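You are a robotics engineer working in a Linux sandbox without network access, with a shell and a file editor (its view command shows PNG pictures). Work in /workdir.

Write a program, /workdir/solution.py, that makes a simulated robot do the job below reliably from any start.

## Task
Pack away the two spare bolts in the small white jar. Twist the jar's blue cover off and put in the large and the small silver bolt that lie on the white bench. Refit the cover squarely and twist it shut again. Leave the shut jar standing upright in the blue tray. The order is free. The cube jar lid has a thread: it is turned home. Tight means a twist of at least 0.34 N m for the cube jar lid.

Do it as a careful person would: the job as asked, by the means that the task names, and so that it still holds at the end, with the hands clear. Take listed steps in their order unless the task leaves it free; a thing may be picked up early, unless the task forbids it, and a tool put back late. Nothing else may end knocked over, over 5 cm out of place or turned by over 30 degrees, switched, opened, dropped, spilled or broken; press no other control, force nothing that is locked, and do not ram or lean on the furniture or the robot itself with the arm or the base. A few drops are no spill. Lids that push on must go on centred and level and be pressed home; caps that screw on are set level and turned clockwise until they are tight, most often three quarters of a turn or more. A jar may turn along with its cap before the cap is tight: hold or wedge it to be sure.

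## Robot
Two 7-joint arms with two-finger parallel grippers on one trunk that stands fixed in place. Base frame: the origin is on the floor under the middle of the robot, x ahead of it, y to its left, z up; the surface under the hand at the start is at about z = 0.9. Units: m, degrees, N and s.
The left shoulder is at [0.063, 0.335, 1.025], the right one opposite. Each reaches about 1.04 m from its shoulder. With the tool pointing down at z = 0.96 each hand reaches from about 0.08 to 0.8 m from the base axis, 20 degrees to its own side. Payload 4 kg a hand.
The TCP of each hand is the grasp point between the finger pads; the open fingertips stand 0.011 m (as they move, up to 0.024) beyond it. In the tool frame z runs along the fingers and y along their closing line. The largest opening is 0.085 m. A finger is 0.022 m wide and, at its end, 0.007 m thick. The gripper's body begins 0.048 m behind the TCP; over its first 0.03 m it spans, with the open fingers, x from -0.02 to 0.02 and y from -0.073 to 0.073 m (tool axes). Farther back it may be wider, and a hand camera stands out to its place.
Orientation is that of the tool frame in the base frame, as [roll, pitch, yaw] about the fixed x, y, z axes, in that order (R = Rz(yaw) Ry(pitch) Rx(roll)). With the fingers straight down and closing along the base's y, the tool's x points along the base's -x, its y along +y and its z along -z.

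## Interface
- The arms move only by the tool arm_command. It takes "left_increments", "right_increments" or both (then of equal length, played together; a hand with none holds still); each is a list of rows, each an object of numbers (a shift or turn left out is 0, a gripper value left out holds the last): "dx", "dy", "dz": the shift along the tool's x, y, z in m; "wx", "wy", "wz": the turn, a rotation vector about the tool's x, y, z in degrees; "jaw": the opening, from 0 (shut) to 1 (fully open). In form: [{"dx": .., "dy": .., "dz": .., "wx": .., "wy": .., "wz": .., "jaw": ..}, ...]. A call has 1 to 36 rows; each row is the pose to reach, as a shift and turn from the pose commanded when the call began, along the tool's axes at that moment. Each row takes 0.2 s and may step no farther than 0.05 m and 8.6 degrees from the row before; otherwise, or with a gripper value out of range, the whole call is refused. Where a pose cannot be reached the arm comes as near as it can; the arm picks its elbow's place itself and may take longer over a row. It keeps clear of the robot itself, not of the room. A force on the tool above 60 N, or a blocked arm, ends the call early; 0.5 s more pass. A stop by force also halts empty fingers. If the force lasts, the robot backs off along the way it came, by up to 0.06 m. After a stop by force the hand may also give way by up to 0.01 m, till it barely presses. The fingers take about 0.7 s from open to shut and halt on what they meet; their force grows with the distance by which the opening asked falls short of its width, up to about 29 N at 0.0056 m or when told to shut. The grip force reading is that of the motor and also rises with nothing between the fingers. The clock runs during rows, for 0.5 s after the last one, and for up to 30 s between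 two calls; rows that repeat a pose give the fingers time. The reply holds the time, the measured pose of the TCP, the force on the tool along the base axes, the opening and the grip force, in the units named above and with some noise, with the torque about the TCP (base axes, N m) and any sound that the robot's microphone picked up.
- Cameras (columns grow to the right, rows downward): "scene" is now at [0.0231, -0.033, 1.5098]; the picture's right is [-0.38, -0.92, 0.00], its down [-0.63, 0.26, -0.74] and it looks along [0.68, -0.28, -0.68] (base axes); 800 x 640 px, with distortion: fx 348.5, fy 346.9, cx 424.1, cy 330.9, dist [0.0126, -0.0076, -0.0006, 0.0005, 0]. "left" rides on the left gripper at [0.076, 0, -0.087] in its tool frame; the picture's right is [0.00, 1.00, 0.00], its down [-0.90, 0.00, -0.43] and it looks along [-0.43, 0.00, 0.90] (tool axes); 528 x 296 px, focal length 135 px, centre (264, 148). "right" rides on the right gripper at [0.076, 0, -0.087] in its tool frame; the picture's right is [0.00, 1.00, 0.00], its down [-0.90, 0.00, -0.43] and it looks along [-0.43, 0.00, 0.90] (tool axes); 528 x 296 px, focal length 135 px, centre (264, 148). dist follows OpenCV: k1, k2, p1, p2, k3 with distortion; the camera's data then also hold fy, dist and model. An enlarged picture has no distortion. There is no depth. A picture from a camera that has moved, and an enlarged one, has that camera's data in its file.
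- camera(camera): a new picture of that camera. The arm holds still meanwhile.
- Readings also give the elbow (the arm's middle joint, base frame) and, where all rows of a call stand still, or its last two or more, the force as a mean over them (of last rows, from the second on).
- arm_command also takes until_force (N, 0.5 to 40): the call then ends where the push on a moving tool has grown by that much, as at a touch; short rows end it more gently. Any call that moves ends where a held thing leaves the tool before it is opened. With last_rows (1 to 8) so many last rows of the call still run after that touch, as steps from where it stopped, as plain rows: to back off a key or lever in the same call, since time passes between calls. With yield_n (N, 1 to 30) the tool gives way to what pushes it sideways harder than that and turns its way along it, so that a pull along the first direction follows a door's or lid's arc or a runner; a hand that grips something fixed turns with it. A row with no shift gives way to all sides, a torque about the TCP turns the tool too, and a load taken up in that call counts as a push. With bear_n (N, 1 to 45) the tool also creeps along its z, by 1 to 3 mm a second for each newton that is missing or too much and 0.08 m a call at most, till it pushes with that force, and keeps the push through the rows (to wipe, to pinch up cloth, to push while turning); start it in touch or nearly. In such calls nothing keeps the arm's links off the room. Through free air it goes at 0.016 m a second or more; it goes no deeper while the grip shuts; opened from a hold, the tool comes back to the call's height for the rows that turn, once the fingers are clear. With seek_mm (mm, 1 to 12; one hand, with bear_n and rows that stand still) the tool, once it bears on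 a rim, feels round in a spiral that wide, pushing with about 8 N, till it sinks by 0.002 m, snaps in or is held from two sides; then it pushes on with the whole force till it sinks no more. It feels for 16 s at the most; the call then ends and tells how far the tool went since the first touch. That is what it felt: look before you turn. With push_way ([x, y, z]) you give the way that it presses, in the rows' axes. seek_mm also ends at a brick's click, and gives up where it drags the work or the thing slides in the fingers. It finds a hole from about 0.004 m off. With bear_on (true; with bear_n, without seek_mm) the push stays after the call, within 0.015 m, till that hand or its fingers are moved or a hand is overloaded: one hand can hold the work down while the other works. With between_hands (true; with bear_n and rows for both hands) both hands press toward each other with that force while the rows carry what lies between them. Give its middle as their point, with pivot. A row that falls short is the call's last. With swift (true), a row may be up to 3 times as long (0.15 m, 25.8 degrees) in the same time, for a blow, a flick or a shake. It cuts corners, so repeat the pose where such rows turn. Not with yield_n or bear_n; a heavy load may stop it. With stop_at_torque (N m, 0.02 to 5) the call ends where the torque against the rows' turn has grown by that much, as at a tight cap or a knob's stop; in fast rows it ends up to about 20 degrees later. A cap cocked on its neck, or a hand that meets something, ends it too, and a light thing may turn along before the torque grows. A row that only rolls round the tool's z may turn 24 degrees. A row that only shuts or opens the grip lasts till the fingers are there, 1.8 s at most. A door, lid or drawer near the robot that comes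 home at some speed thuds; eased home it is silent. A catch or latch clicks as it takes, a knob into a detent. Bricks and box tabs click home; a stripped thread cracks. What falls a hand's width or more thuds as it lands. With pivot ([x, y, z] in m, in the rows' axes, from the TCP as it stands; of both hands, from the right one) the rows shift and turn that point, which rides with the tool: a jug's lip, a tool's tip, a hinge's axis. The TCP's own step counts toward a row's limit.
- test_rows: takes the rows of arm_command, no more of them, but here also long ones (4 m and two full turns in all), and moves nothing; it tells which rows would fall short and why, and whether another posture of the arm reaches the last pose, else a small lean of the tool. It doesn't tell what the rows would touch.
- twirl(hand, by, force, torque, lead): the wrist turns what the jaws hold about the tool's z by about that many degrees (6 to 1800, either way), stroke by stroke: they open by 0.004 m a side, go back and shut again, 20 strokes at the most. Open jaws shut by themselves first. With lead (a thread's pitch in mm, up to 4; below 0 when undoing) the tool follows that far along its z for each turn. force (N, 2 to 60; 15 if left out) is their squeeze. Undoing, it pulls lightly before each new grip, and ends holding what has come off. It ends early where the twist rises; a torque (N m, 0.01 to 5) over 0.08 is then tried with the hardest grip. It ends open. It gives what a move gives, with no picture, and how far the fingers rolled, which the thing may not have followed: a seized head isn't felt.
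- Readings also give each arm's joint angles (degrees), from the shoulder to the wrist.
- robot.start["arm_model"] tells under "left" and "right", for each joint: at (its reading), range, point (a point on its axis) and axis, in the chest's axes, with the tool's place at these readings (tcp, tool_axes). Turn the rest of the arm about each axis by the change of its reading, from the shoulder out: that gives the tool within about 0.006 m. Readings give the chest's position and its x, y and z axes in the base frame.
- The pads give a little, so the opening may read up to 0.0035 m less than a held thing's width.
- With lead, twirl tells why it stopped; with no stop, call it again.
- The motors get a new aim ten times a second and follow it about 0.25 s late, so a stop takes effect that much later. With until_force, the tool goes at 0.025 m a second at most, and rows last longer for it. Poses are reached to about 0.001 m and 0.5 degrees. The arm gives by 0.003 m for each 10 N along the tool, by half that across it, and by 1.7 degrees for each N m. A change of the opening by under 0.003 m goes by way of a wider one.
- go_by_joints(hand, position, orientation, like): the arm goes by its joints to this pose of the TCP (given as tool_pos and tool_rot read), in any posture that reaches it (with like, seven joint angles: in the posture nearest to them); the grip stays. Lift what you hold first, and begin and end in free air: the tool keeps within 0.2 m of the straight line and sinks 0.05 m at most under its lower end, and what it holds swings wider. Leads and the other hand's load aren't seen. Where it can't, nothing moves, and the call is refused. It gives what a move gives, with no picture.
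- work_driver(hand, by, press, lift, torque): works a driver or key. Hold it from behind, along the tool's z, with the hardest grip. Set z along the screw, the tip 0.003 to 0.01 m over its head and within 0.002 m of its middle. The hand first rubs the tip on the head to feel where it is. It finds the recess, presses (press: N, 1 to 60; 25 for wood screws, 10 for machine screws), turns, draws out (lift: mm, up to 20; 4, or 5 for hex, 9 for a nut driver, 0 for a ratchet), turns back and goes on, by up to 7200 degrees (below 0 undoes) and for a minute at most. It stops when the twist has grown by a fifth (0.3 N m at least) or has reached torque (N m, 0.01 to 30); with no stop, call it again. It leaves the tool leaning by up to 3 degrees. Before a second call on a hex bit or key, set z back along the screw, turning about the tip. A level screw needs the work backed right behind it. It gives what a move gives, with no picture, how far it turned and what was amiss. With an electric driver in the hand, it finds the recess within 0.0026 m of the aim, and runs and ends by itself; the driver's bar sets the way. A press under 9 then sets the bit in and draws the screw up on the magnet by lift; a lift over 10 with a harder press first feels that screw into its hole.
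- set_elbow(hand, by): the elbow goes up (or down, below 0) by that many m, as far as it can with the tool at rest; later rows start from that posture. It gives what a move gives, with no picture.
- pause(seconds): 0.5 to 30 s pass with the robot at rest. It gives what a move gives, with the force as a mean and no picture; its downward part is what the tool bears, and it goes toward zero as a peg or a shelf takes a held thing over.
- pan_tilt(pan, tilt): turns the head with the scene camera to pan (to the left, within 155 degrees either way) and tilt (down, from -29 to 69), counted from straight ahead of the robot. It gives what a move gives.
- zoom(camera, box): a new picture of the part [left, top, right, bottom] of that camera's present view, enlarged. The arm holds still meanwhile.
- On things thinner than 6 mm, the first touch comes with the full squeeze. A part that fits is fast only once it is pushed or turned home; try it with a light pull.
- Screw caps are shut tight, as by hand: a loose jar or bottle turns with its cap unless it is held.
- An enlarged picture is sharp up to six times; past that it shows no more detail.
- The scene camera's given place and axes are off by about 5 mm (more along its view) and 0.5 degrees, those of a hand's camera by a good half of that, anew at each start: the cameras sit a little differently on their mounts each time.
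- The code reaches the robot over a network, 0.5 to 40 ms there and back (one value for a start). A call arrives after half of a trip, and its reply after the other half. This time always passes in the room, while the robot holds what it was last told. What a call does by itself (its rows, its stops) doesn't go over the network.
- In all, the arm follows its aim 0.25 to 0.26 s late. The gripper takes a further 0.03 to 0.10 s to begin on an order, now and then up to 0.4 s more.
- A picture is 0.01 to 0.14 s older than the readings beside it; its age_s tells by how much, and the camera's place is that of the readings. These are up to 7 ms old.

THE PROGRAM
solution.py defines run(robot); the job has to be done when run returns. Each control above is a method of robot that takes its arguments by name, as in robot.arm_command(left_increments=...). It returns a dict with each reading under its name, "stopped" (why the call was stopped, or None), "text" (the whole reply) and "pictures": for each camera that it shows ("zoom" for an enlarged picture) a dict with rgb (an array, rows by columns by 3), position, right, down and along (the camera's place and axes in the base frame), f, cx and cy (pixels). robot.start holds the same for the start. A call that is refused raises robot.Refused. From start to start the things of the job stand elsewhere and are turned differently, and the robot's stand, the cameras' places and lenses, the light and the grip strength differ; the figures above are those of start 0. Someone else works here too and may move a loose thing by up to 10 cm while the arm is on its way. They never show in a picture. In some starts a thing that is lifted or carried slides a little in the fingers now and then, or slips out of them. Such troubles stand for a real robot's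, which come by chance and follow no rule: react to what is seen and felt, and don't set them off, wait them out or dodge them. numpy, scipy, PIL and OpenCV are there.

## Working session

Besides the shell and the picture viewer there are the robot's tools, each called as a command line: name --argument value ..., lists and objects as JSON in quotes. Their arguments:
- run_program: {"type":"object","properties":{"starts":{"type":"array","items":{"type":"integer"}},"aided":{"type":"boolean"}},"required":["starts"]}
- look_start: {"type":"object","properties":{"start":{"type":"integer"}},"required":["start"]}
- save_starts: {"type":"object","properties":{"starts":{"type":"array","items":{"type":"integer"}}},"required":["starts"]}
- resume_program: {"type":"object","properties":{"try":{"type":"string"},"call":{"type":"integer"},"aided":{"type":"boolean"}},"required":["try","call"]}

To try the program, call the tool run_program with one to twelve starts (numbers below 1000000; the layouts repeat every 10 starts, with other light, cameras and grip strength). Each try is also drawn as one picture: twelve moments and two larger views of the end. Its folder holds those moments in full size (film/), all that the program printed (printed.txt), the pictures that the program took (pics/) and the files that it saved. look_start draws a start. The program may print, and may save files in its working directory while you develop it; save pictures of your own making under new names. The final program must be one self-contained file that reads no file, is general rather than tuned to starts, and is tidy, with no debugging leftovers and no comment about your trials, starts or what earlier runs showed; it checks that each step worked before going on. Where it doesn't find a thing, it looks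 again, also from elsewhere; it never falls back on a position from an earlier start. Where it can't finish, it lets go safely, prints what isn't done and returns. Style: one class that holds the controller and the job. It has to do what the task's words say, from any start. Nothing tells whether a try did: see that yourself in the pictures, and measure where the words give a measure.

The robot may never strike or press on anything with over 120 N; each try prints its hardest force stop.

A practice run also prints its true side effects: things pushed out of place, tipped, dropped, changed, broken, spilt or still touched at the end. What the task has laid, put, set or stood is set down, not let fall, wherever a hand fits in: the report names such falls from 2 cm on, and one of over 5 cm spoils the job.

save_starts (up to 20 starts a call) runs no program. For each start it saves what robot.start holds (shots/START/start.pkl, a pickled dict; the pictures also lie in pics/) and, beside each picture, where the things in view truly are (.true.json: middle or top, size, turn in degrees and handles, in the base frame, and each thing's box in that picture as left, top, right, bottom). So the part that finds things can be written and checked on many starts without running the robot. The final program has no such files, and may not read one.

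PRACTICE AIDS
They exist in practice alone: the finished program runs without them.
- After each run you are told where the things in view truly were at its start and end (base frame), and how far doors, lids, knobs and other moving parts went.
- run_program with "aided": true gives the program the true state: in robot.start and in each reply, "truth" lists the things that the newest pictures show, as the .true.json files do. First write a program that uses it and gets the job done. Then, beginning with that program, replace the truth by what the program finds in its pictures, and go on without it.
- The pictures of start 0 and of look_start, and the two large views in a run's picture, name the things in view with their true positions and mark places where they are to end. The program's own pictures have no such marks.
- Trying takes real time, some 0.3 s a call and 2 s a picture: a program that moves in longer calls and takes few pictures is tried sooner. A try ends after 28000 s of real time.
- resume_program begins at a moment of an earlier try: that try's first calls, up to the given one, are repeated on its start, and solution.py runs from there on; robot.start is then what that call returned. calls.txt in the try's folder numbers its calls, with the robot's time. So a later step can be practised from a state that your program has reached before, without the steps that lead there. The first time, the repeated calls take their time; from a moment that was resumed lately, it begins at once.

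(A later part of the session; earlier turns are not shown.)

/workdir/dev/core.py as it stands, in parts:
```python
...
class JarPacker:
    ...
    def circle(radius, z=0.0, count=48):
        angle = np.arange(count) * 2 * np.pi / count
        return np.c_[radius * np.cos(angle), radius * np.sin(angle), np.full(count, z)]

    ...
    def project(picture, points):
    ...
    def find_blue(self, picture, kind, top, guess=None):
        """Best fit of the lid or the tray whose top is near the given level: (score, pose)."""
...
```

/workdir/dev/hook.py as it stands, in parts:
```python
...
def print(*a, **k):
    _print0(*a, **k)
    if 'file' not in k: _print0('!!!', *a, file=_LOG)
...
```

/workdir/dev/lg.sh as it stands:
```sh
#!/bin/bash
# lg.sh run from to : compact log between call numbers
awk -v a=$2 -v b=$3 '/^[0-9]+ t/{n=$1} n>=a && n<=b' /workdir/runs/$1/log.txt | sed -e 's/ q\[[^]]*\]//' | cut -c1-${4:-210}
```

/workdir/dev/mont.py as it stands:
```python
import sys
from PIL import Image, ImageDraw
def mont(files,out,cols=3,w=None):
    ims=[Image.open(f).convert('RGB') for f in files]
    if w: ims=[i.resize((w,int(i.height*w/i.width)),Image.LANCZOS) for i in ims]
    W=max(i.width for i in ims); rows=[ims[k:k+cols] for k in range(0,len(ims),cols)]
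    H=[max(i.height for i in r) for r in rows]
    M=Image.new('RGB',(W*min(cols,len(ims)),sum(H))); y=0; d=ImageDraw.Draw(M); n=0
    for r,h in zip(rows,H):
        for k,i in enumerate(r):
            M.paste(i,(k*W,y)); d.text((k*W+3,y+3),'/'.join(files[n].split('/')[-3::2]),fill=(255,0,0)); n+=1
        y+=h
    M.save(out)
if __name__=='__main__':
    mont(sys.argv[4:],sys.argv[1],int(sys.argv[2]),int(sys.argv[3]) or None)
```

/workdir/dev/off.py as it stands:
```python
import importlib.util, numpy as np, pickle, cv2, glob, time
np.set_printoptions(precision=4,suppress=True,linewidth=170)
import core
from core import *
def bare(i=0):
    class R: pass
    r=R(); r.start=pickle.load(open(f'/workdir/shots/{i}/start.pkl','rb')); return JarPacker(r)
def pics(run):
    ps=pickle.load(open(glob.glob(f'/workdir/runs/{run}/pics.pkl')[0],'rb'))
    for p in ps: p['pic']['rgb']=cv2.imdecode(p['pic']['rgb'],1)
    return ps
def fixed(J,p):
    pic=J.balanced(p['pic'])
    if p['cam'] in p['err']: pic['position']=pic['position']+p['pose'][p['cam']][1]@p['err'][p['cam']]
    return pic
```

```bash
cd /workdir; dev/lg.sh 018_start61 137 152 150 | grep -v 'regrip'; echo; dev/lg.sh 018_start71 56 112 150 | grep -vE 'regrip|find_|survey|clamp|park'
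```

```text
137 t305 open_jar/undo_lid/turn_lid/move r p[0.5571 -0.004 0.9835] az-45 F[0.9 -1.2 3.7] T[0.03 0.0 -0.03] w0.0679
      TRUTH cube jar [0.558, -0.005, 0.938] -6.0 0
      TRUTH cube jar lid [0.557, -0.004, 0.974] -19.0 0
    = turn_lid  (77.0000 False) cpu0.0
      TRUTH cube jar lid [0.557, -0.005, 0.975] -19.0 0
      TRUTH cube jar lid [0.557, -0.004, 0.974] -19.0 0
      TRUTH cube jar [0.557, -0.005, 0.938] -6.0 0
      TRUTH cube jar lid [0.557, -0.005, 0.975] -19.0 0
141 t313 open_jar/undo_lid/turn_lid/move r p[0.5568 -0.005 0.9841] az-45 F[1.4 0.1 0.7] T[0.03 -0.03 -0.01] w0.0684
      TRUTH cube jar lid [0.557, -0.005, 0.975] 58.0 0
    = turn_lid  (77.0000 False) cpu0.0
      TRUTH cube jar [0.558, -0.005, 0.938] -6.0 0
      TRUTH cube jar lid [0.557, -0.005, 0.974] 59.0 0
      TRUTH cube jar [0.557, -0.005, 0.937] -6.0 0
      TRUTH cube jar lid [0.557, -0.004, 0.974] 59.0 0
145 t322 open_jar/undo_lid/turn_lid/move r p[0.557 -0.0048 0.9852] az-45 F[2.3 -1.7 1.9] T[-0.03 -0.02 -0.02] w0.0689
      TRUTH cube jar [0.557, -0.005, 0.938] -6.0 0
      TRUTH cube jar lid [0.557, -0.004, 0.975] 136.0 0
    = turn_lid  (77.0000 False) cpu0.0
      TRUTH cube jar [0.558, -0.005, 0.938] -6.0 0
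      TRUTH cube jar lid [0.557, -0.005, 0.975] 137.0 0
      TRUTH cube jar lid [0.557, -0.005, 0.974] 137.0 0
      TRUTH cube jar [0.557, -0.005, 0.938] -6.0 0
      TRUTH cube jar lid [0.556, -0.005, 0.975] 137.0 0
149 t331 open_jar/undo_lid/turn_lid/move r p[0.5564 -0.0043 0.9863] az-45 F[1.1 0.7 0.5] T[-0.03 0.0 0.03] w0.0681
      TRUTH cube jar lid [0.557, -0.005, 0.975] -146.0 0
    = turn_lid  (77.0000 False) cpu0.0
150 t334 open_jar/undo_lid/move r p[0.5565 -0.0033 0.999] az-45 F[0.3 0.3 0.9] T[0.0 0.0 0.03] w0.0681
      TRUTH cube jar [0.558, -0.005, 0.938] -6.0 0
      TRUTH cube jar lid [0.557, -0.004, 0.987] -146.0 0
    = lid_place  [0.4600 -0.0500] cpu0.0
151 t335 open_jar/lay_lid/hover/rise/move r p[0.5561 -0.0036 1.0103] az-45 F[0.1 1.1 -0.2] T[-0.01 0.01 0.0] w0.0681
      TRUTH cube jar lid [0.557, -0.004, 0.999] -146.0 0
152 t337 open_jar/lay_lid/hover/move r p[0.4592 -0.0493 1.0097] az-10 F[-0.3 0.7 -0.7] T[-0.01 0.06 -0.01] w0.0687
      TRUTH cube jar lid [0.46, -0.049, 0.998] -111.0 0

57 t121 open_jar/undo_lid/turn_lid/move r p[0.5203 0.0497 0.9861] az-45 F[-0.3 0.6 -0.4] T[-0.01 -0.02 0.0] w0.0684
      TRUTH cube jar lid [0.521, 0.05, 0.975] -142.0 0
    = turn_lid  (77.0000 False) cpu0.0
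58 t124 open_jar/undo_lid/move r p[0.5205 0.05 1.0006] az-45 F[-1.3 -0.3 0.1] T[-0.01 -0.05 -0.04] w0.0684
      TRUTH cube jar lid [0.521, 0.05, 0.989] -142.0 0
    = lid_place  [0.4800 -0.0500] cpu0.0
!!! DROP lay row 0 of 3
59 t125 open_jar/lay_lid/hover/rise/move r p[0.5207 0.0493 1.0108] az-45 F[0.0 0.0 -1.0] T[0.01 -0.02 0.0] w0.0804
      TRUTH cube jar lid [0.52, 0.05, 0.975] -143.0 0
60 t126 open_jar/lay_lid/hover/rise/move r p[0.5207 0.0492 1.0111] az-45 F[0.8 0.0 -0.8] T[0.0 0.0 -0.03] w0.0000
!!! Looking again: the lid slipped out of the fingers
61 t127 let_go/jaws r p[0.5207 0.0492 1.0111] az-45 F[0.3 -0.1 -0.4] T[-0.01 -0.03 -0.01] w0.0123
62 t128 let_go/rise/move r p[0.5217 0.0493 1.0269] az-45 F[-0.2 -0.5 0.1] T[0.01 0.03 -0.01] w0.0123
      TRUTH cube jar lid [0.52, 0.05, 0.974] -143.0 0
74 t159 open_jar/measure/look_down/hover/swing_upright/swing r p[0.4576 0.0906 1.1097] az-45 F[0.0 0.6 -0.4] T[-0.01 -0.01 0.0] w0.0123
75 t161 open_jar/measure/look_down/hover/move r p[0.4699 0.1031 1.0252] az-45 F[-0.2 -0.2 0.4] T[0.0 0.0 0.03] w0.0123
76 t161 open_jar/measure/look_down/look
77 t163 open_jar/undo_lid/jaws r p[0.47 0.1031 1.0252] az-45 F[-0.5 -0.7 0.0] T[0.0 -0.01 -0.02] w0.0848
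78 t166 open_jar/undo_lid/hover/move r p[0.5199 0.0495 1.0106] az-122 F[-0.2 -0.2 -0.3] T[0.0 0.0 -0.03] w0.0848
79 t168 open_jar/undo_lid/lower r p[0.5208 0.0498 0.9821] az-122 F[-1.0 -0.3 -0.3] T[-0.03 -0.02 0.02] w0.0848
80 t170 open_jar/undo_lid/grip/jaws r p[0.5208 0.0497 0.9832] az-122 F[-0.1 1.1 -0.4] T[0.01 0.0 0.01] w0.0683
      TRUTH cube jar [0.521, 0.049, 0.938] -90.0 0
      TRUTH cube jar lid [0.521, 0.049, 0.975] -143.0 0
87 t189 open_jar/undo_lid/turn_lid/move r p[0.5209 0.0508 0.9837] az-46 F[3.6 3.6 1.4] T[0.2 -0.05 -0.65] w0.0679
      TRUTH cube jar [0.519, 0.053, 0.938] -22.0 1
      TRUTH cube jar lid [0.519, 0.053, 0.975] -73.0 1
    = turn_lid  (77.0000 False) cpu0.0
      TRUTH cube jar [0.521, 0.056, 0.938] -23.0 1
      TRUTH cube jar lid [0.521, 0.055, 0.975] -74.0 1
      TRUTH cube jar [0.522, 0.055, 0.938] -23.0 1
      TRUTH cube jar lid [0.522, 0.055, 0.975] -74.0 1
91 t200 open_jar/undo_lid/turn_lid/move r p[0.5233 0.0489 0.9857] az-47 F[3.5 0.1 3.2] T[-0.05 -0.06 -0.98] w0.0682
      TRUTH cube jar [0.52, 0.053, 0.938] 52.0 0
      TRUTH cube jar lid [0.52, 0.053, 0.975] 1.0 0
    = turn_lid  (77.0000 False) cpu0.0
      TRUTH cube jar [0.521, 0.053, 0.938] 50.0 0
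      TRUTH cube jar lid [0.521, 0.053, 0.975] 0.0 0
      TRUTH cube jar [0.522, 0.053, 0.938] 50.0 0
      TRUTH cube jar lid [0.522, 0.053, 0.975] 0.0 0
95 t211 open_jar/undo_lid/turn_lid/move r p[0.5226 0.0494 0.9845] az-47 F[2.8 -0.2 0.5] T[-0.14 0.04 -0.98] w0.0688
      TRUTH cube jar [0.52, 0.052, 0.938] 125.0 1
      TRUTH cube jar lid [0.52, 0.052, 0.975] 75.0 1
    = turn_lid  (77.0000 False) cpu0.0
      TRUTH cube jar [0.521, 0.052, 0.939] 124.0 1
      TRUTH cube jar lid [0.521, 0.052, 0.976] 73.0 1
99 t222 open_jar/undo_lid/turn_lid/move r p[0.5216 0.0504 0.9861] az-47 F[1.8 1.6 0.3] T[0.02 0.01 -1.33] w0.0687
      TRUTH cube jar [0.521, 0.052, 0.939] -161.0 1
      TRUTH cube jar lid [0.521, 0.052, 0.976] 148.0 1
    = turn_lid  (77.0000 False) cpu0.0
100 t223 open_jar/undo_lid/move r p[0.5209 0.0511 0.9882] az-47 F[0.3 0.0 0.5] T[-0.01 0.05 0.02] w0.0687 STOP:stopped in row 6 (right hand): the forc
      TRUTH cube jar [0.521, 0.052, 0.941] -161.0 1
      TRUTH cube jar lid [0.52, 0.052, 0.978] 148.0 1
      TRUTH cube jar [0.52, 0.052, 0.941] -161.0 1
      TRUTH cube jar [0.521, 0.052, 0.94] -161.0 1
      TRUTH cube jar lid [0.521, 0.052, 0.977] 149.0 1
104 t232 open_jar/undo_lid/turn_lid/move r p[0.521 0.0496 0.9862] az-45 F[-0.4 3.2 2.6] T[0.0 0.07 -0.01] w0.0685
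      TRUTH cube jar [0.52, 0.051, 0.941] -161.0 1
      TRUTH cube jar lid [0.52, 0.051, 0.978] -134.0 1
    = turn_lid  (77.0000 False) cpu0.0
105 t235 open_jar/undo_lid/move r p[0.5201 0.0485 0.9991] az-45 F[-0.6 0.2 0.5] T[0.02 0.01 0.0] w0.0685
      TRUTH cube jar [0.52, 0.052, 0.941] -161.0 1
      TRUTH cube jar lid [0.519, 0.05, 0.991] -134.0 1
    = lid_place  [0.4800 -0.0500] cpu0.0
106 t236 open_jar/lay_lid/hover/rise/move r p[0.5222 0.0497 1.0098] az-45 F[0.1 -0.7 -0.2] T[0.01 0.02 -0.01] w0.0685
      TRUTH cube jar lid [0.521, 0.051, 1.002] -134.0 1
107 t239 open_jar/lay_lid/hover/move r p[0.4809 -0.0498 1.0092] az19 F[0.6 0.1 0.5] T[0.0 0.0 0.03] w0.0685
      TRUTH cube jar lid [0.479, -0.051, 1.001] -70.0 1
108 t244 open_jar/lay_lid/lower r p[0.4805 -0.0507 0.9167] az19 F[-0.5 -1.4 0.7] T[0.01 0.01 0.05] w0.0685 STOP:stopped in row 26 (right hand): the fo
      TRUTH cube jar lid [0.478, -0.051, 0.909] -70.0 1
109 t245 open_jar/lay_lid/jaws r p[0.4805 -0.0507 0.9167] az19 F[0.0 0.4 0.3] T[0.02 0.01 -0.01] w0.0851
      TRUTH cube jar lid [0.479, -0.051, 0.907] -70.0 0
110 t248 open_jar/lay_lid/rise/move r p[0.4802 -0.0503 1.0254] az19 F[0.7 0.2 -0.1] T[-0.03 0.02 0.02] w0.0851
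      TRUTH cube jar [0.521, 0.051, 0.938] -163.0 0
```

View /tmp/m.png

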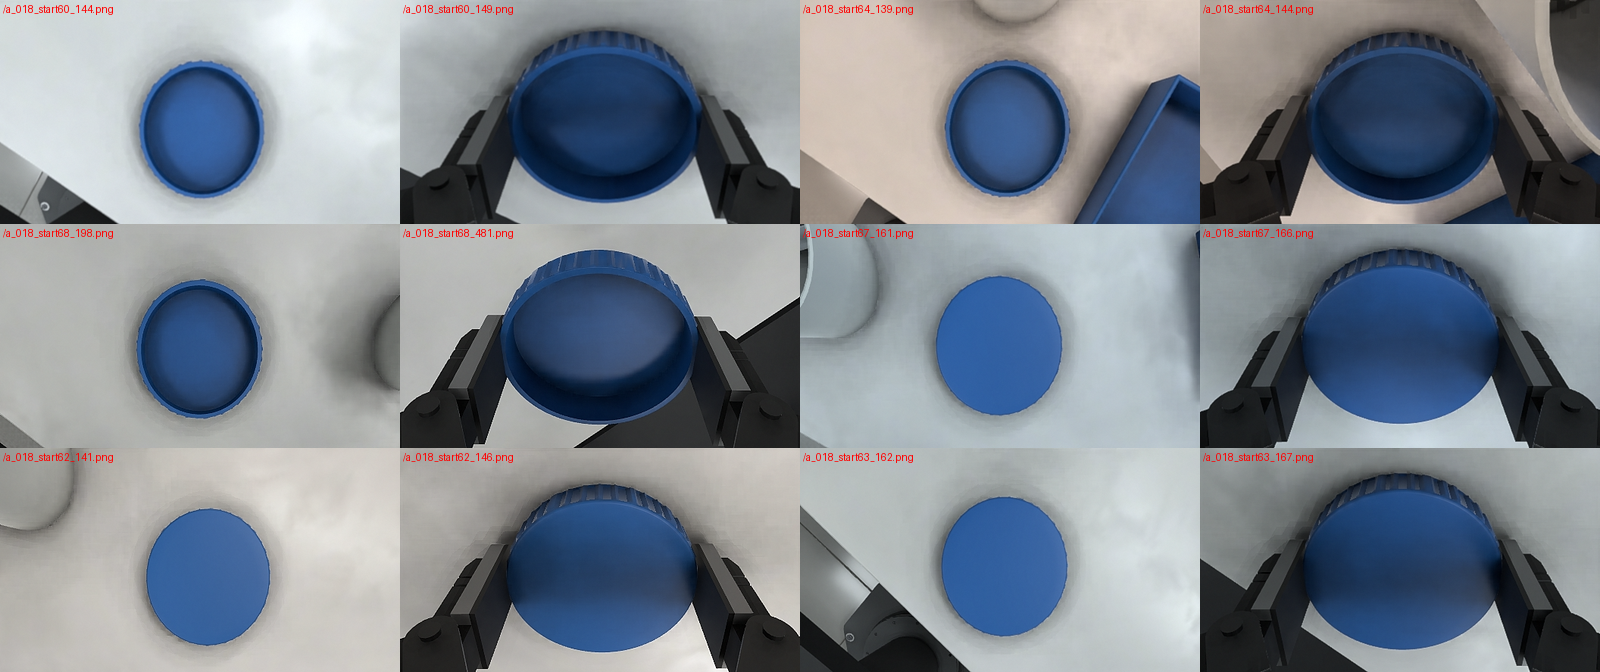

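```bash
cd /workdir/dev; cat > p2.py <<'E'
from off import *
import mont
fs=[]
for run,n0 in (('018_start67',170),('018_start71',165),('018_start69',120),('018_start65',125)):
    ps=pics(run)
    l=[x for x in open(f'/workdir/runs/{run}/log.txt')]
    c=[p for p in ps if p['stack'].startswith('survey')]
    print(run,[(p['n'],p['cam']) for p in c if p['stack']=='survey'])
E
python3 p2.py; cd ..; for s in 67 71 69 65; do grep -B3 -E '!!! Look' runs/018_start$s/log.txt | grep -E '^[0-9]+ t' | cut -d' ' -f1 | tr '\n' ' ' | cut -c1-150; echo; done; ls runs/018_start67 runs/018_start67/film
```

```text
018_start67 [(4, 'scene'), (28, 'scene'), (73, 'scene'), (95, 'scene'), (178, 'scene'), (206, 'scene'), (232, 'scene'), (258, 'scene'), (284, 'scene'), (310, 'scene'), (336, 'scene')]
018_start71 [(4, 'scene'), (28, 'scene'), (70, 'scene'), (174, 'scene'), (202, 'scene'), (228, 'scene'), (254, 'scene'), (280, 'scene'), (306, 'scene'), (332, 'scene'), (358, 'scene')]
018_start69 [(4, 'scene'), (28, 'scene'), (71, 'scene'), (95, 'scene'), (116, 'scene'), (139, 'scene'), (166, 'scene'), (268, 'scene'), (295, 'scene'), (394, 'scene')]
018_start65 [(4, 'scene'), (28, 'scene'), (75, 'scene'), (98, 'scene'), (121, 'scene'), (254, 'scene'), (329, 'scene')]
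62 63 89 90 172 173 

59 60 168 169 

60 61 90 110 111 133 134 160 161 262 263 289 290 

62 93 116 249 

runs/018_start67:
calls.txt
film
film.png
log.txt
pics
pics.pkl
printed.txt
solution.py

runs/018_start67/film:
00_0s.png
01_33s.png
02_56s.png
03_93s.png
04_134s.png
05_185s.png
06_231s.png
07_321s.png
08_420s.png
09_529s.png
10_569s.png
11_617s.png
```

```bash
cd /workdir/dev; cat > p2.py <<'E'
from off import *
import mont
fs=[]
for run,n0,ks in (('018_start67',178,(1,2)),('018_start71',174,(0,2)),('018_start69',116,(1,)),('018_start65',121,(1,))):
    ps=pics(run)
    for k in ks:
        p=[p for p in ps if p['n']==n0+k][0]
        f=f'/tmp/a_{run}_{p["n"]}.png'; cv2.imwrite(f,p['pic']['rgb'][...,::-1]); fs.append(f)
mont.mont(fs,'/tmp/m.png',3,560)
E
python3 p2.py; cd ..; dev/lg.sh 018_start69 116 136 170 | grep -v park; dev/lg.sh 018_start71 164 169 170
```

```text
116 t223 survey
117 t223 survey/look
118 t223 survey/look
119 t223 survey/look
    = find_mouth  (0.9856 [0.5190 0.0980]) cpu0.4
    = find_mouth  (0.9851 [0.5190 0.0980]) cpu0.4
    = find_mouth  (0.5281 [0.6480 -0.4270]) cpu0.4
    = find_blue lid (0e-6 None) cpu0.0
    = find_blue lid (0.9571 [0.5428 -0.0126 0.9034]) cpu0.1
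    = find_blue lid (0e-6 None) cpu0.1
    = find_blue tray (0e-6 None) cpu0.0
    = find_blue tray (0.9854 [0.5989 -0.1686 0.9397 0.6529]) cpu0.3
    = find_blue tray (0.6778 [0.5989 -0.1686 0.9398 0.6536]) cpu0.3
    = find_specks  () cpu0.2
    = find_specks  () cpu0.2
    = find_specks  () cpu0.2
    = survey jar [0.5190 0.0980] lid [0.5336 -0.0124] tray [0.6069 -0.1709 0.6529] bolts ()
120 t227 pack_bolts/search_bolts/close_views/jaws l p[0.3601 0.5501 1.1702] az-24 F[0.0 -0.3 0.6] T[0.01 -0.03 0.02] w0.0851
121 t231 pack_bolts/search_bolts/close_views/look_down/hover/swing_upright/swing l p[0.52 0.1417 1.1101] az-23 F[-0.4 -0.1 -0.7] T[0.03 -0.01 -0.01] w0.0851
122 t232 pack_bolts/search_bolts/close_views/look_down/hover/move l p[0.5201 0.1428 1.1153] az-23 F[0.5 0.9 -0.7] T[0.04 0.03 -0.01] w0.0851
123 t232 pack_bolts/search_bolts/close_views/look_down/look
    = find_specks  ((1.7912 [0.5494 0.1089])) cpu0.1
124 t234 pack_bolts/search_bolts/close_views/jaws r p[0.3598 -0.6202 1.17] az16 F[-0.4 0.2 -0.2] T[0.0 -0.02 0.01] w0.0850
126 t241 pack_bolts/search_bolts/close_views/look_down/hover/swing_upright/swing r p[0.5835 -0.1908 1.1098] az15 F[0.3 -0.4 0.2] T[0.0 -0.02 0.0] w0.0850
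127 t242 pack_bolts/search_bolts/close_views/look_down/hover/move r p[0.5837 -0.1911 1.1154] az15 F[0.2 0.7 -0.2] T[0.02 0.0 -0.01] w0.0850
128 t242 pack_bolts/search_bolts/close_views/look_down/look
    = find_specks  () cpu0.1
130 t250 pack_bolts/search_bolts/close_views/look_down/hover/swing_upright/swing l p[0.3911 0.3022 1.1098] az-6 F[0.2 0.3 0.3] T[0.0 0.01 0.02] w0.0851
131 t251 pack_bolts/search_bolts/close_views/look_down/hover/move l p[0.3446 0.3073 1.116] az-5 F[0.2 0.3 0.1] T[-0.02 0.0 0.04] w0.0851
132 t251 pack_bolts/search_bolts/close_views/look_down/look
    = find_specks  ((1.5402 [0.3670 0.1488])) cpu0.1
133 t253 pack_bolts/pack_bolt/take_bolt/look_down/hover/move l p[0.3033 0.1883 1.0257] az-31 F[0.5 -0.4 0.0] T[0.03 -0.02 -0.03] w0.0851
134 t253 pack_bolts/pack_bolt/take_bolt/look_down/look
    = find_bolt  (0.1639 [0.3400 0.1296] 90.0000 (0.0240 0.0040 0.0057 0.0031)) cpu1.5
!!! Looking again: a bolt is no longer where it was seen
135 t255 let_go/jaws l p[0.3033 0.1886 1.0259] az-31 F[-0.1 0.3 0.4] T[-0.01 -0.03 0.01] w0.0851
136 t256 let_go/rise/move l p[0.3033 0.1886 1.0259] az-31 F[-0.1 0.2 0.8] T[0.01 0.0 -0.01] w0.0851
164 t349 shut_jar/seat_lid/take_lid/lower r p[0.4797 -0.0507 0.918] az34 F[-0.4 0.4 0.1] T[0.02 0.02 -0.01] w0.0851
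165 t351 shut_jar/seat_lid/take_lid/take/grip/jaws r p[0.4797 -0.0508 0.9191] az34 F[-0.9 0.5 3.1] T[-0.02 -0.06 0.02] w0.0688
166 t351 shut_jar/seat_lid/lid_in_hand/look
    = find_blue lid (1.0000 [0.4790 -0.0515 0.9136]) cpu0.1
    = lid_in_hand  [-0.0010 0.0002 0.0055] cpu0.1
167 t353 shut_jar/seat_lid/measure/look_down/hover/rise/move r p[0.4782 -0.052 1.0245] az34 F[-0.5 0.4 0.0] T[0.03 -0.01 0.0] w0.0688
      TRUTH cube jar lid [0.477, -0.053, 1.012] -70.0 0
!!! DROP seat row 8 of 12
168 t356 shut_jar/seat_lid/measure/look_down/hover/move r p[0.4659 0.108 1.0239] az-45 F[0.0 0.1 0.0] T[-0.04 0.0 0.01] w0.0812 ['heard: thud']
169 t357 shut_jar/seat_lid/measure/look_down/hover/move r p[0.4658 0.108 1.0238] az-45 F[-0.1 0.9 0.0] T[0.02 -0.01 0.02] w0.0001
!!! Looking again: the lid slipped out of the fingers
```

View /tmp/m.png

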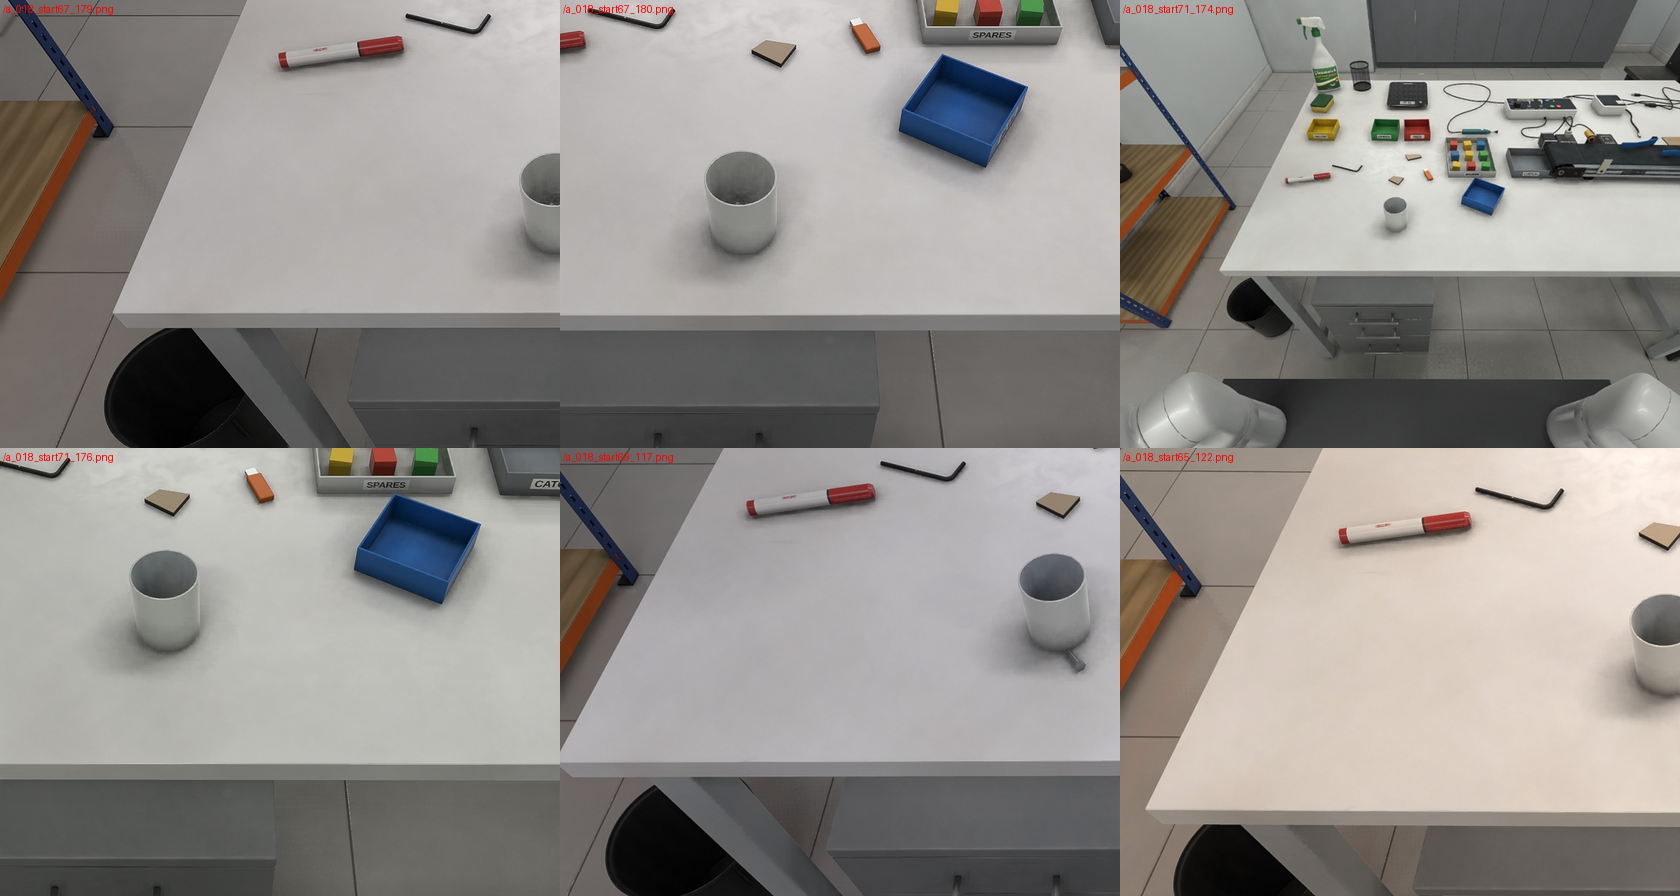

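```bash
cd /workdir; cat > dev/p3.py <<'E'
import re,os,collections
by=collections.defaultdict(list)
for r in sorted(os.listdir('runs')):
    f=f'runs/{r}/log.txt'
    m=re.match(r'0(1[3-9]|[2-9]\d)_start(\d+)$',r)
    if not m or not os.path.exists(f): continue
    first={}
    for l in open(f):
        k=re.match(r'\s+TRUTH (.*) \[(.*)\] (\S+) (\S+)',l)
        if k and k[1] not in first: first[k[1]]=tuple(round(a,2) for a in eval(k[2])[:2])
    if first: by[int(m[2])%10].append((r,first))
for k in sorted(by):
    for name in ('cube jar','blue tray'):
        c=collections.Counter(f.get(name) for r,f in by[k]); print(k,name,dict(c))
    names={n for r,f in by[k] for n in f if 'bolt' in n}
    for name in names:
        c=collections.Counter(f.get(name) for r,f in by[k]); print(k,name,dict(c))
E
python3 dev/p3.py; cat runs/017_start47/printed.txt | tail -5
```

```text
0 cube jar {(0.47, 0.1): 4}
0 blue tray {(0.52, -0.31): 4}
0 small bolt {(0.4, -0.14): 4}
0 large bolt {(0.54, 0.11): 4}
1 cube jar {(0.52, 0.05): 6}
1 blue tray {(0.61, -0.19): 6}
1 small bolt {(0.38, 0.07): 5, (0.53, 0.06): 1}
1 large bolt {(0.41, 0.28): 5, (0.52, 0.04): 1}
2 cube jar {(0.57, 0.1): 4}
2 blue tray {(0.64, -0.33): 4}
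2 small bolt {(0.44, 0.02): 4}
2 large bolt {(0.68, 0.26): 4}
3 cube jar {(0.47, 0.05): 4}
3 blue tray {(0.37, -0.32): 4}
3 small bolt {(0.46, -0.06): 4}
3 large bolt {(0.46, 0.27): 4}
4 cube jar {(0.57, 0.05): 4}
4 blue tray {(0.54, -0.1): 4}
4 small bolt {(0.64, -0.15): 4}
4 large bolt {(0.67, 0.21): 4}
5 cube jar {(0.47, 0.05): 4}
5 blue tray {(0.51, -0.19): 4}
5 small bolt {(0.51, -0.04): 4}
5 large bolt {(0.35, -0.01): 4}
6 cube jar {(0.57, 0.05): 4}
6 blue tray {(0.5, -0.31): 4}
6 small bolt {(0.54, -0.17): 4}
6 large bolt {(0.43, 0.32): 4}
7 cube jar {(0.52, 0.0): 3}
7 blue tray {(0.6, -0.18): 3}
7 small bolt {(0.62, 0.02): 3}
7 large bolt {(0.41, 0.11): 3}
8 cube jar {(0.47, 0.05): 3}
8 blue tray {(0.43, -0.48): 3}
8 small bolt {(0.46, 0.12): 3}
8 large bolt {(0.51, 0.15): 3}
9 cube jar {(0.52, 0.1): 3}
9 blue tray {(0.6, -0.17): 3}
9 small bolt {(0.41, -0.05): 3}
9 large bolt {(0.41, 0.25): 3}
Looking again: the lid slipped out of the fingers
Looking again: the lid is not square in the fingers
Done: both bolts are in the jar, its lid is tight and it stands in the blue tray.
calls 218 pics 48
```

```bash
cd /workdir/dev; cat x1.py; cat > p4.py <<'E'
from off import *
import os
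J=bare()
res=[]
for r in sorted(os.listdir('/workdir/runs')):
    if not r.startswith(('017','018')): continue
    for p in pics(r):
        if 'take_lid/measure' not in p['stack']: continue
        t=p['truth'].get('cube jar lid')
        pic=fixed(J,p); top=t[0][2]+0.007
        s,pose=J.find_blue(pic,'lid',top,np.array(t[0]))
        if s<0.5: continue
        place=np.r_[pose[:2],top]
        def ring(r,place):
            px=J.project(pic,J.circle(r)+place).astype('f4')[None]
            return np.median(cv2.remap(pic['rgb'],px,None,cv2.INTER_LINEAR)[...,2])
        res.append((t[2],r,p['n'],[round(float(ring(r_,pose)/ring(0.015,pose)),2) for r_ in (0.026,0.028,0.029,0.030,0.031,0.0325)],round(pose[2]-top,4)))
up=[r for r in res if r[0]<90]; dn=[r for r in res if r[0]>90]
print(len(up),np.min([r[3] for r in up],0),np.max([r[3] for r in up],0))
print(len(dn),np.min([r[3] for r in dn],0),np.max([r[3] for r in dn],0))
E
python3 p4.py; grep -n calibrate\  ../runs/018_start60/log.txt | head; dev/lg.sh 2>/dev/null; ./lg.sh 018_start60 138 146 120; sed -n 140,146p ../runs/018_start60/calls.txt | cut -c1-150
```

```text
def run(robot):
    J = resumed(robot, jar=np.array([0.5174, 0.0515]), parked={'left'})
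    r = J.call('arm_command', right_increments=[{}] * 2, bear_n=8.0, seek_mm=4.0)
    print(r['text'])
    J.call('camera', camera='right')
    J.call('camera', camera='scene')
28 [0.99 0.99 0.99 0.99 0.99 0.98] [1.01 1.01 1.01 1.01 1.01 1.01]
22 [0.7  0.57 0.54 0.54 0.52 1.01] [0.73 0.61 0.58 0.57 0.54 1.13]
34:    = calibrate ('left',) [0.0015 0.0004 0.0050] [0.4706 0.0994]
48:    = calibrate ('right',) [0.0013 0.0019 -0.0040] [0.4706 0.1004]
138 t280 pack_bolts/pack_bolt/look_into_jar/measure/look_down/hover/move l p[0.3792 0.1112 1.0254] az-35 F[0.3 0.7 -0.1]
139 t280 pack_bolts/pack_bolt/look_into_jar/measure/look_down/look
    = find_mouth  (0.9630 [0.4414 0.0686]) cpu0.1
    = metal_in_jar  497e-6 cpu0.0
140 t281 shut_jar/seat_lid/take_lid/measure/look_down/hover/park/move l p[0.3787 0.1127 1.11] az-35 F[-0.4 -0.4 0.5] T[0
141 t285 shut_jar/seat_lid/take_lid/measure/look_down/hover/park/swing_upright/swing l p[0.3599 0.5508 1.1699] az-24 F[0
142 t289 shut_jar/seat_lid/take_lid/measure/look_down/hover/swing_upright/swing r p[0.3395 -0.1254 1.1096] az37 F[0.2 0.
143 t290 shut_jar/seat_lid/take_lid/measure/look_down/hover/move r p[0.3395 -0.1263 1.0243] az38 F[-1.4 -0.6 -0.4] T[-0.
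144 t290 shut_jar/seat_lid/take_lid/measure/look_down/look
    = find_blue lid (1.0000 [0.3978 -0.0805 0.9149]) cpu0.1
145 t292 shut_jar/seat_lid/take_lid/jaws r p[0.3395 -0.1264 1.0244] az38 F[0.4 0.8 0.1] T[-0.02 -0.02 0.0] w0.0852
146 t293 shut_jar/seat_lid/take_lid/hover/move r p[0.3981 -0.0802 1.025] az38 F[-0.3 0.3 -0.3] T[0.0 -0.05 -0.01] w0.085
140 281.1 s arm_command
141 284.9 s go_by_joints
142 288.7 s go_by_joints
143 290.2 s arm_command
144 290.3 s zoom
145 291.9 s arm_command
146 293.4 s arm_command
```

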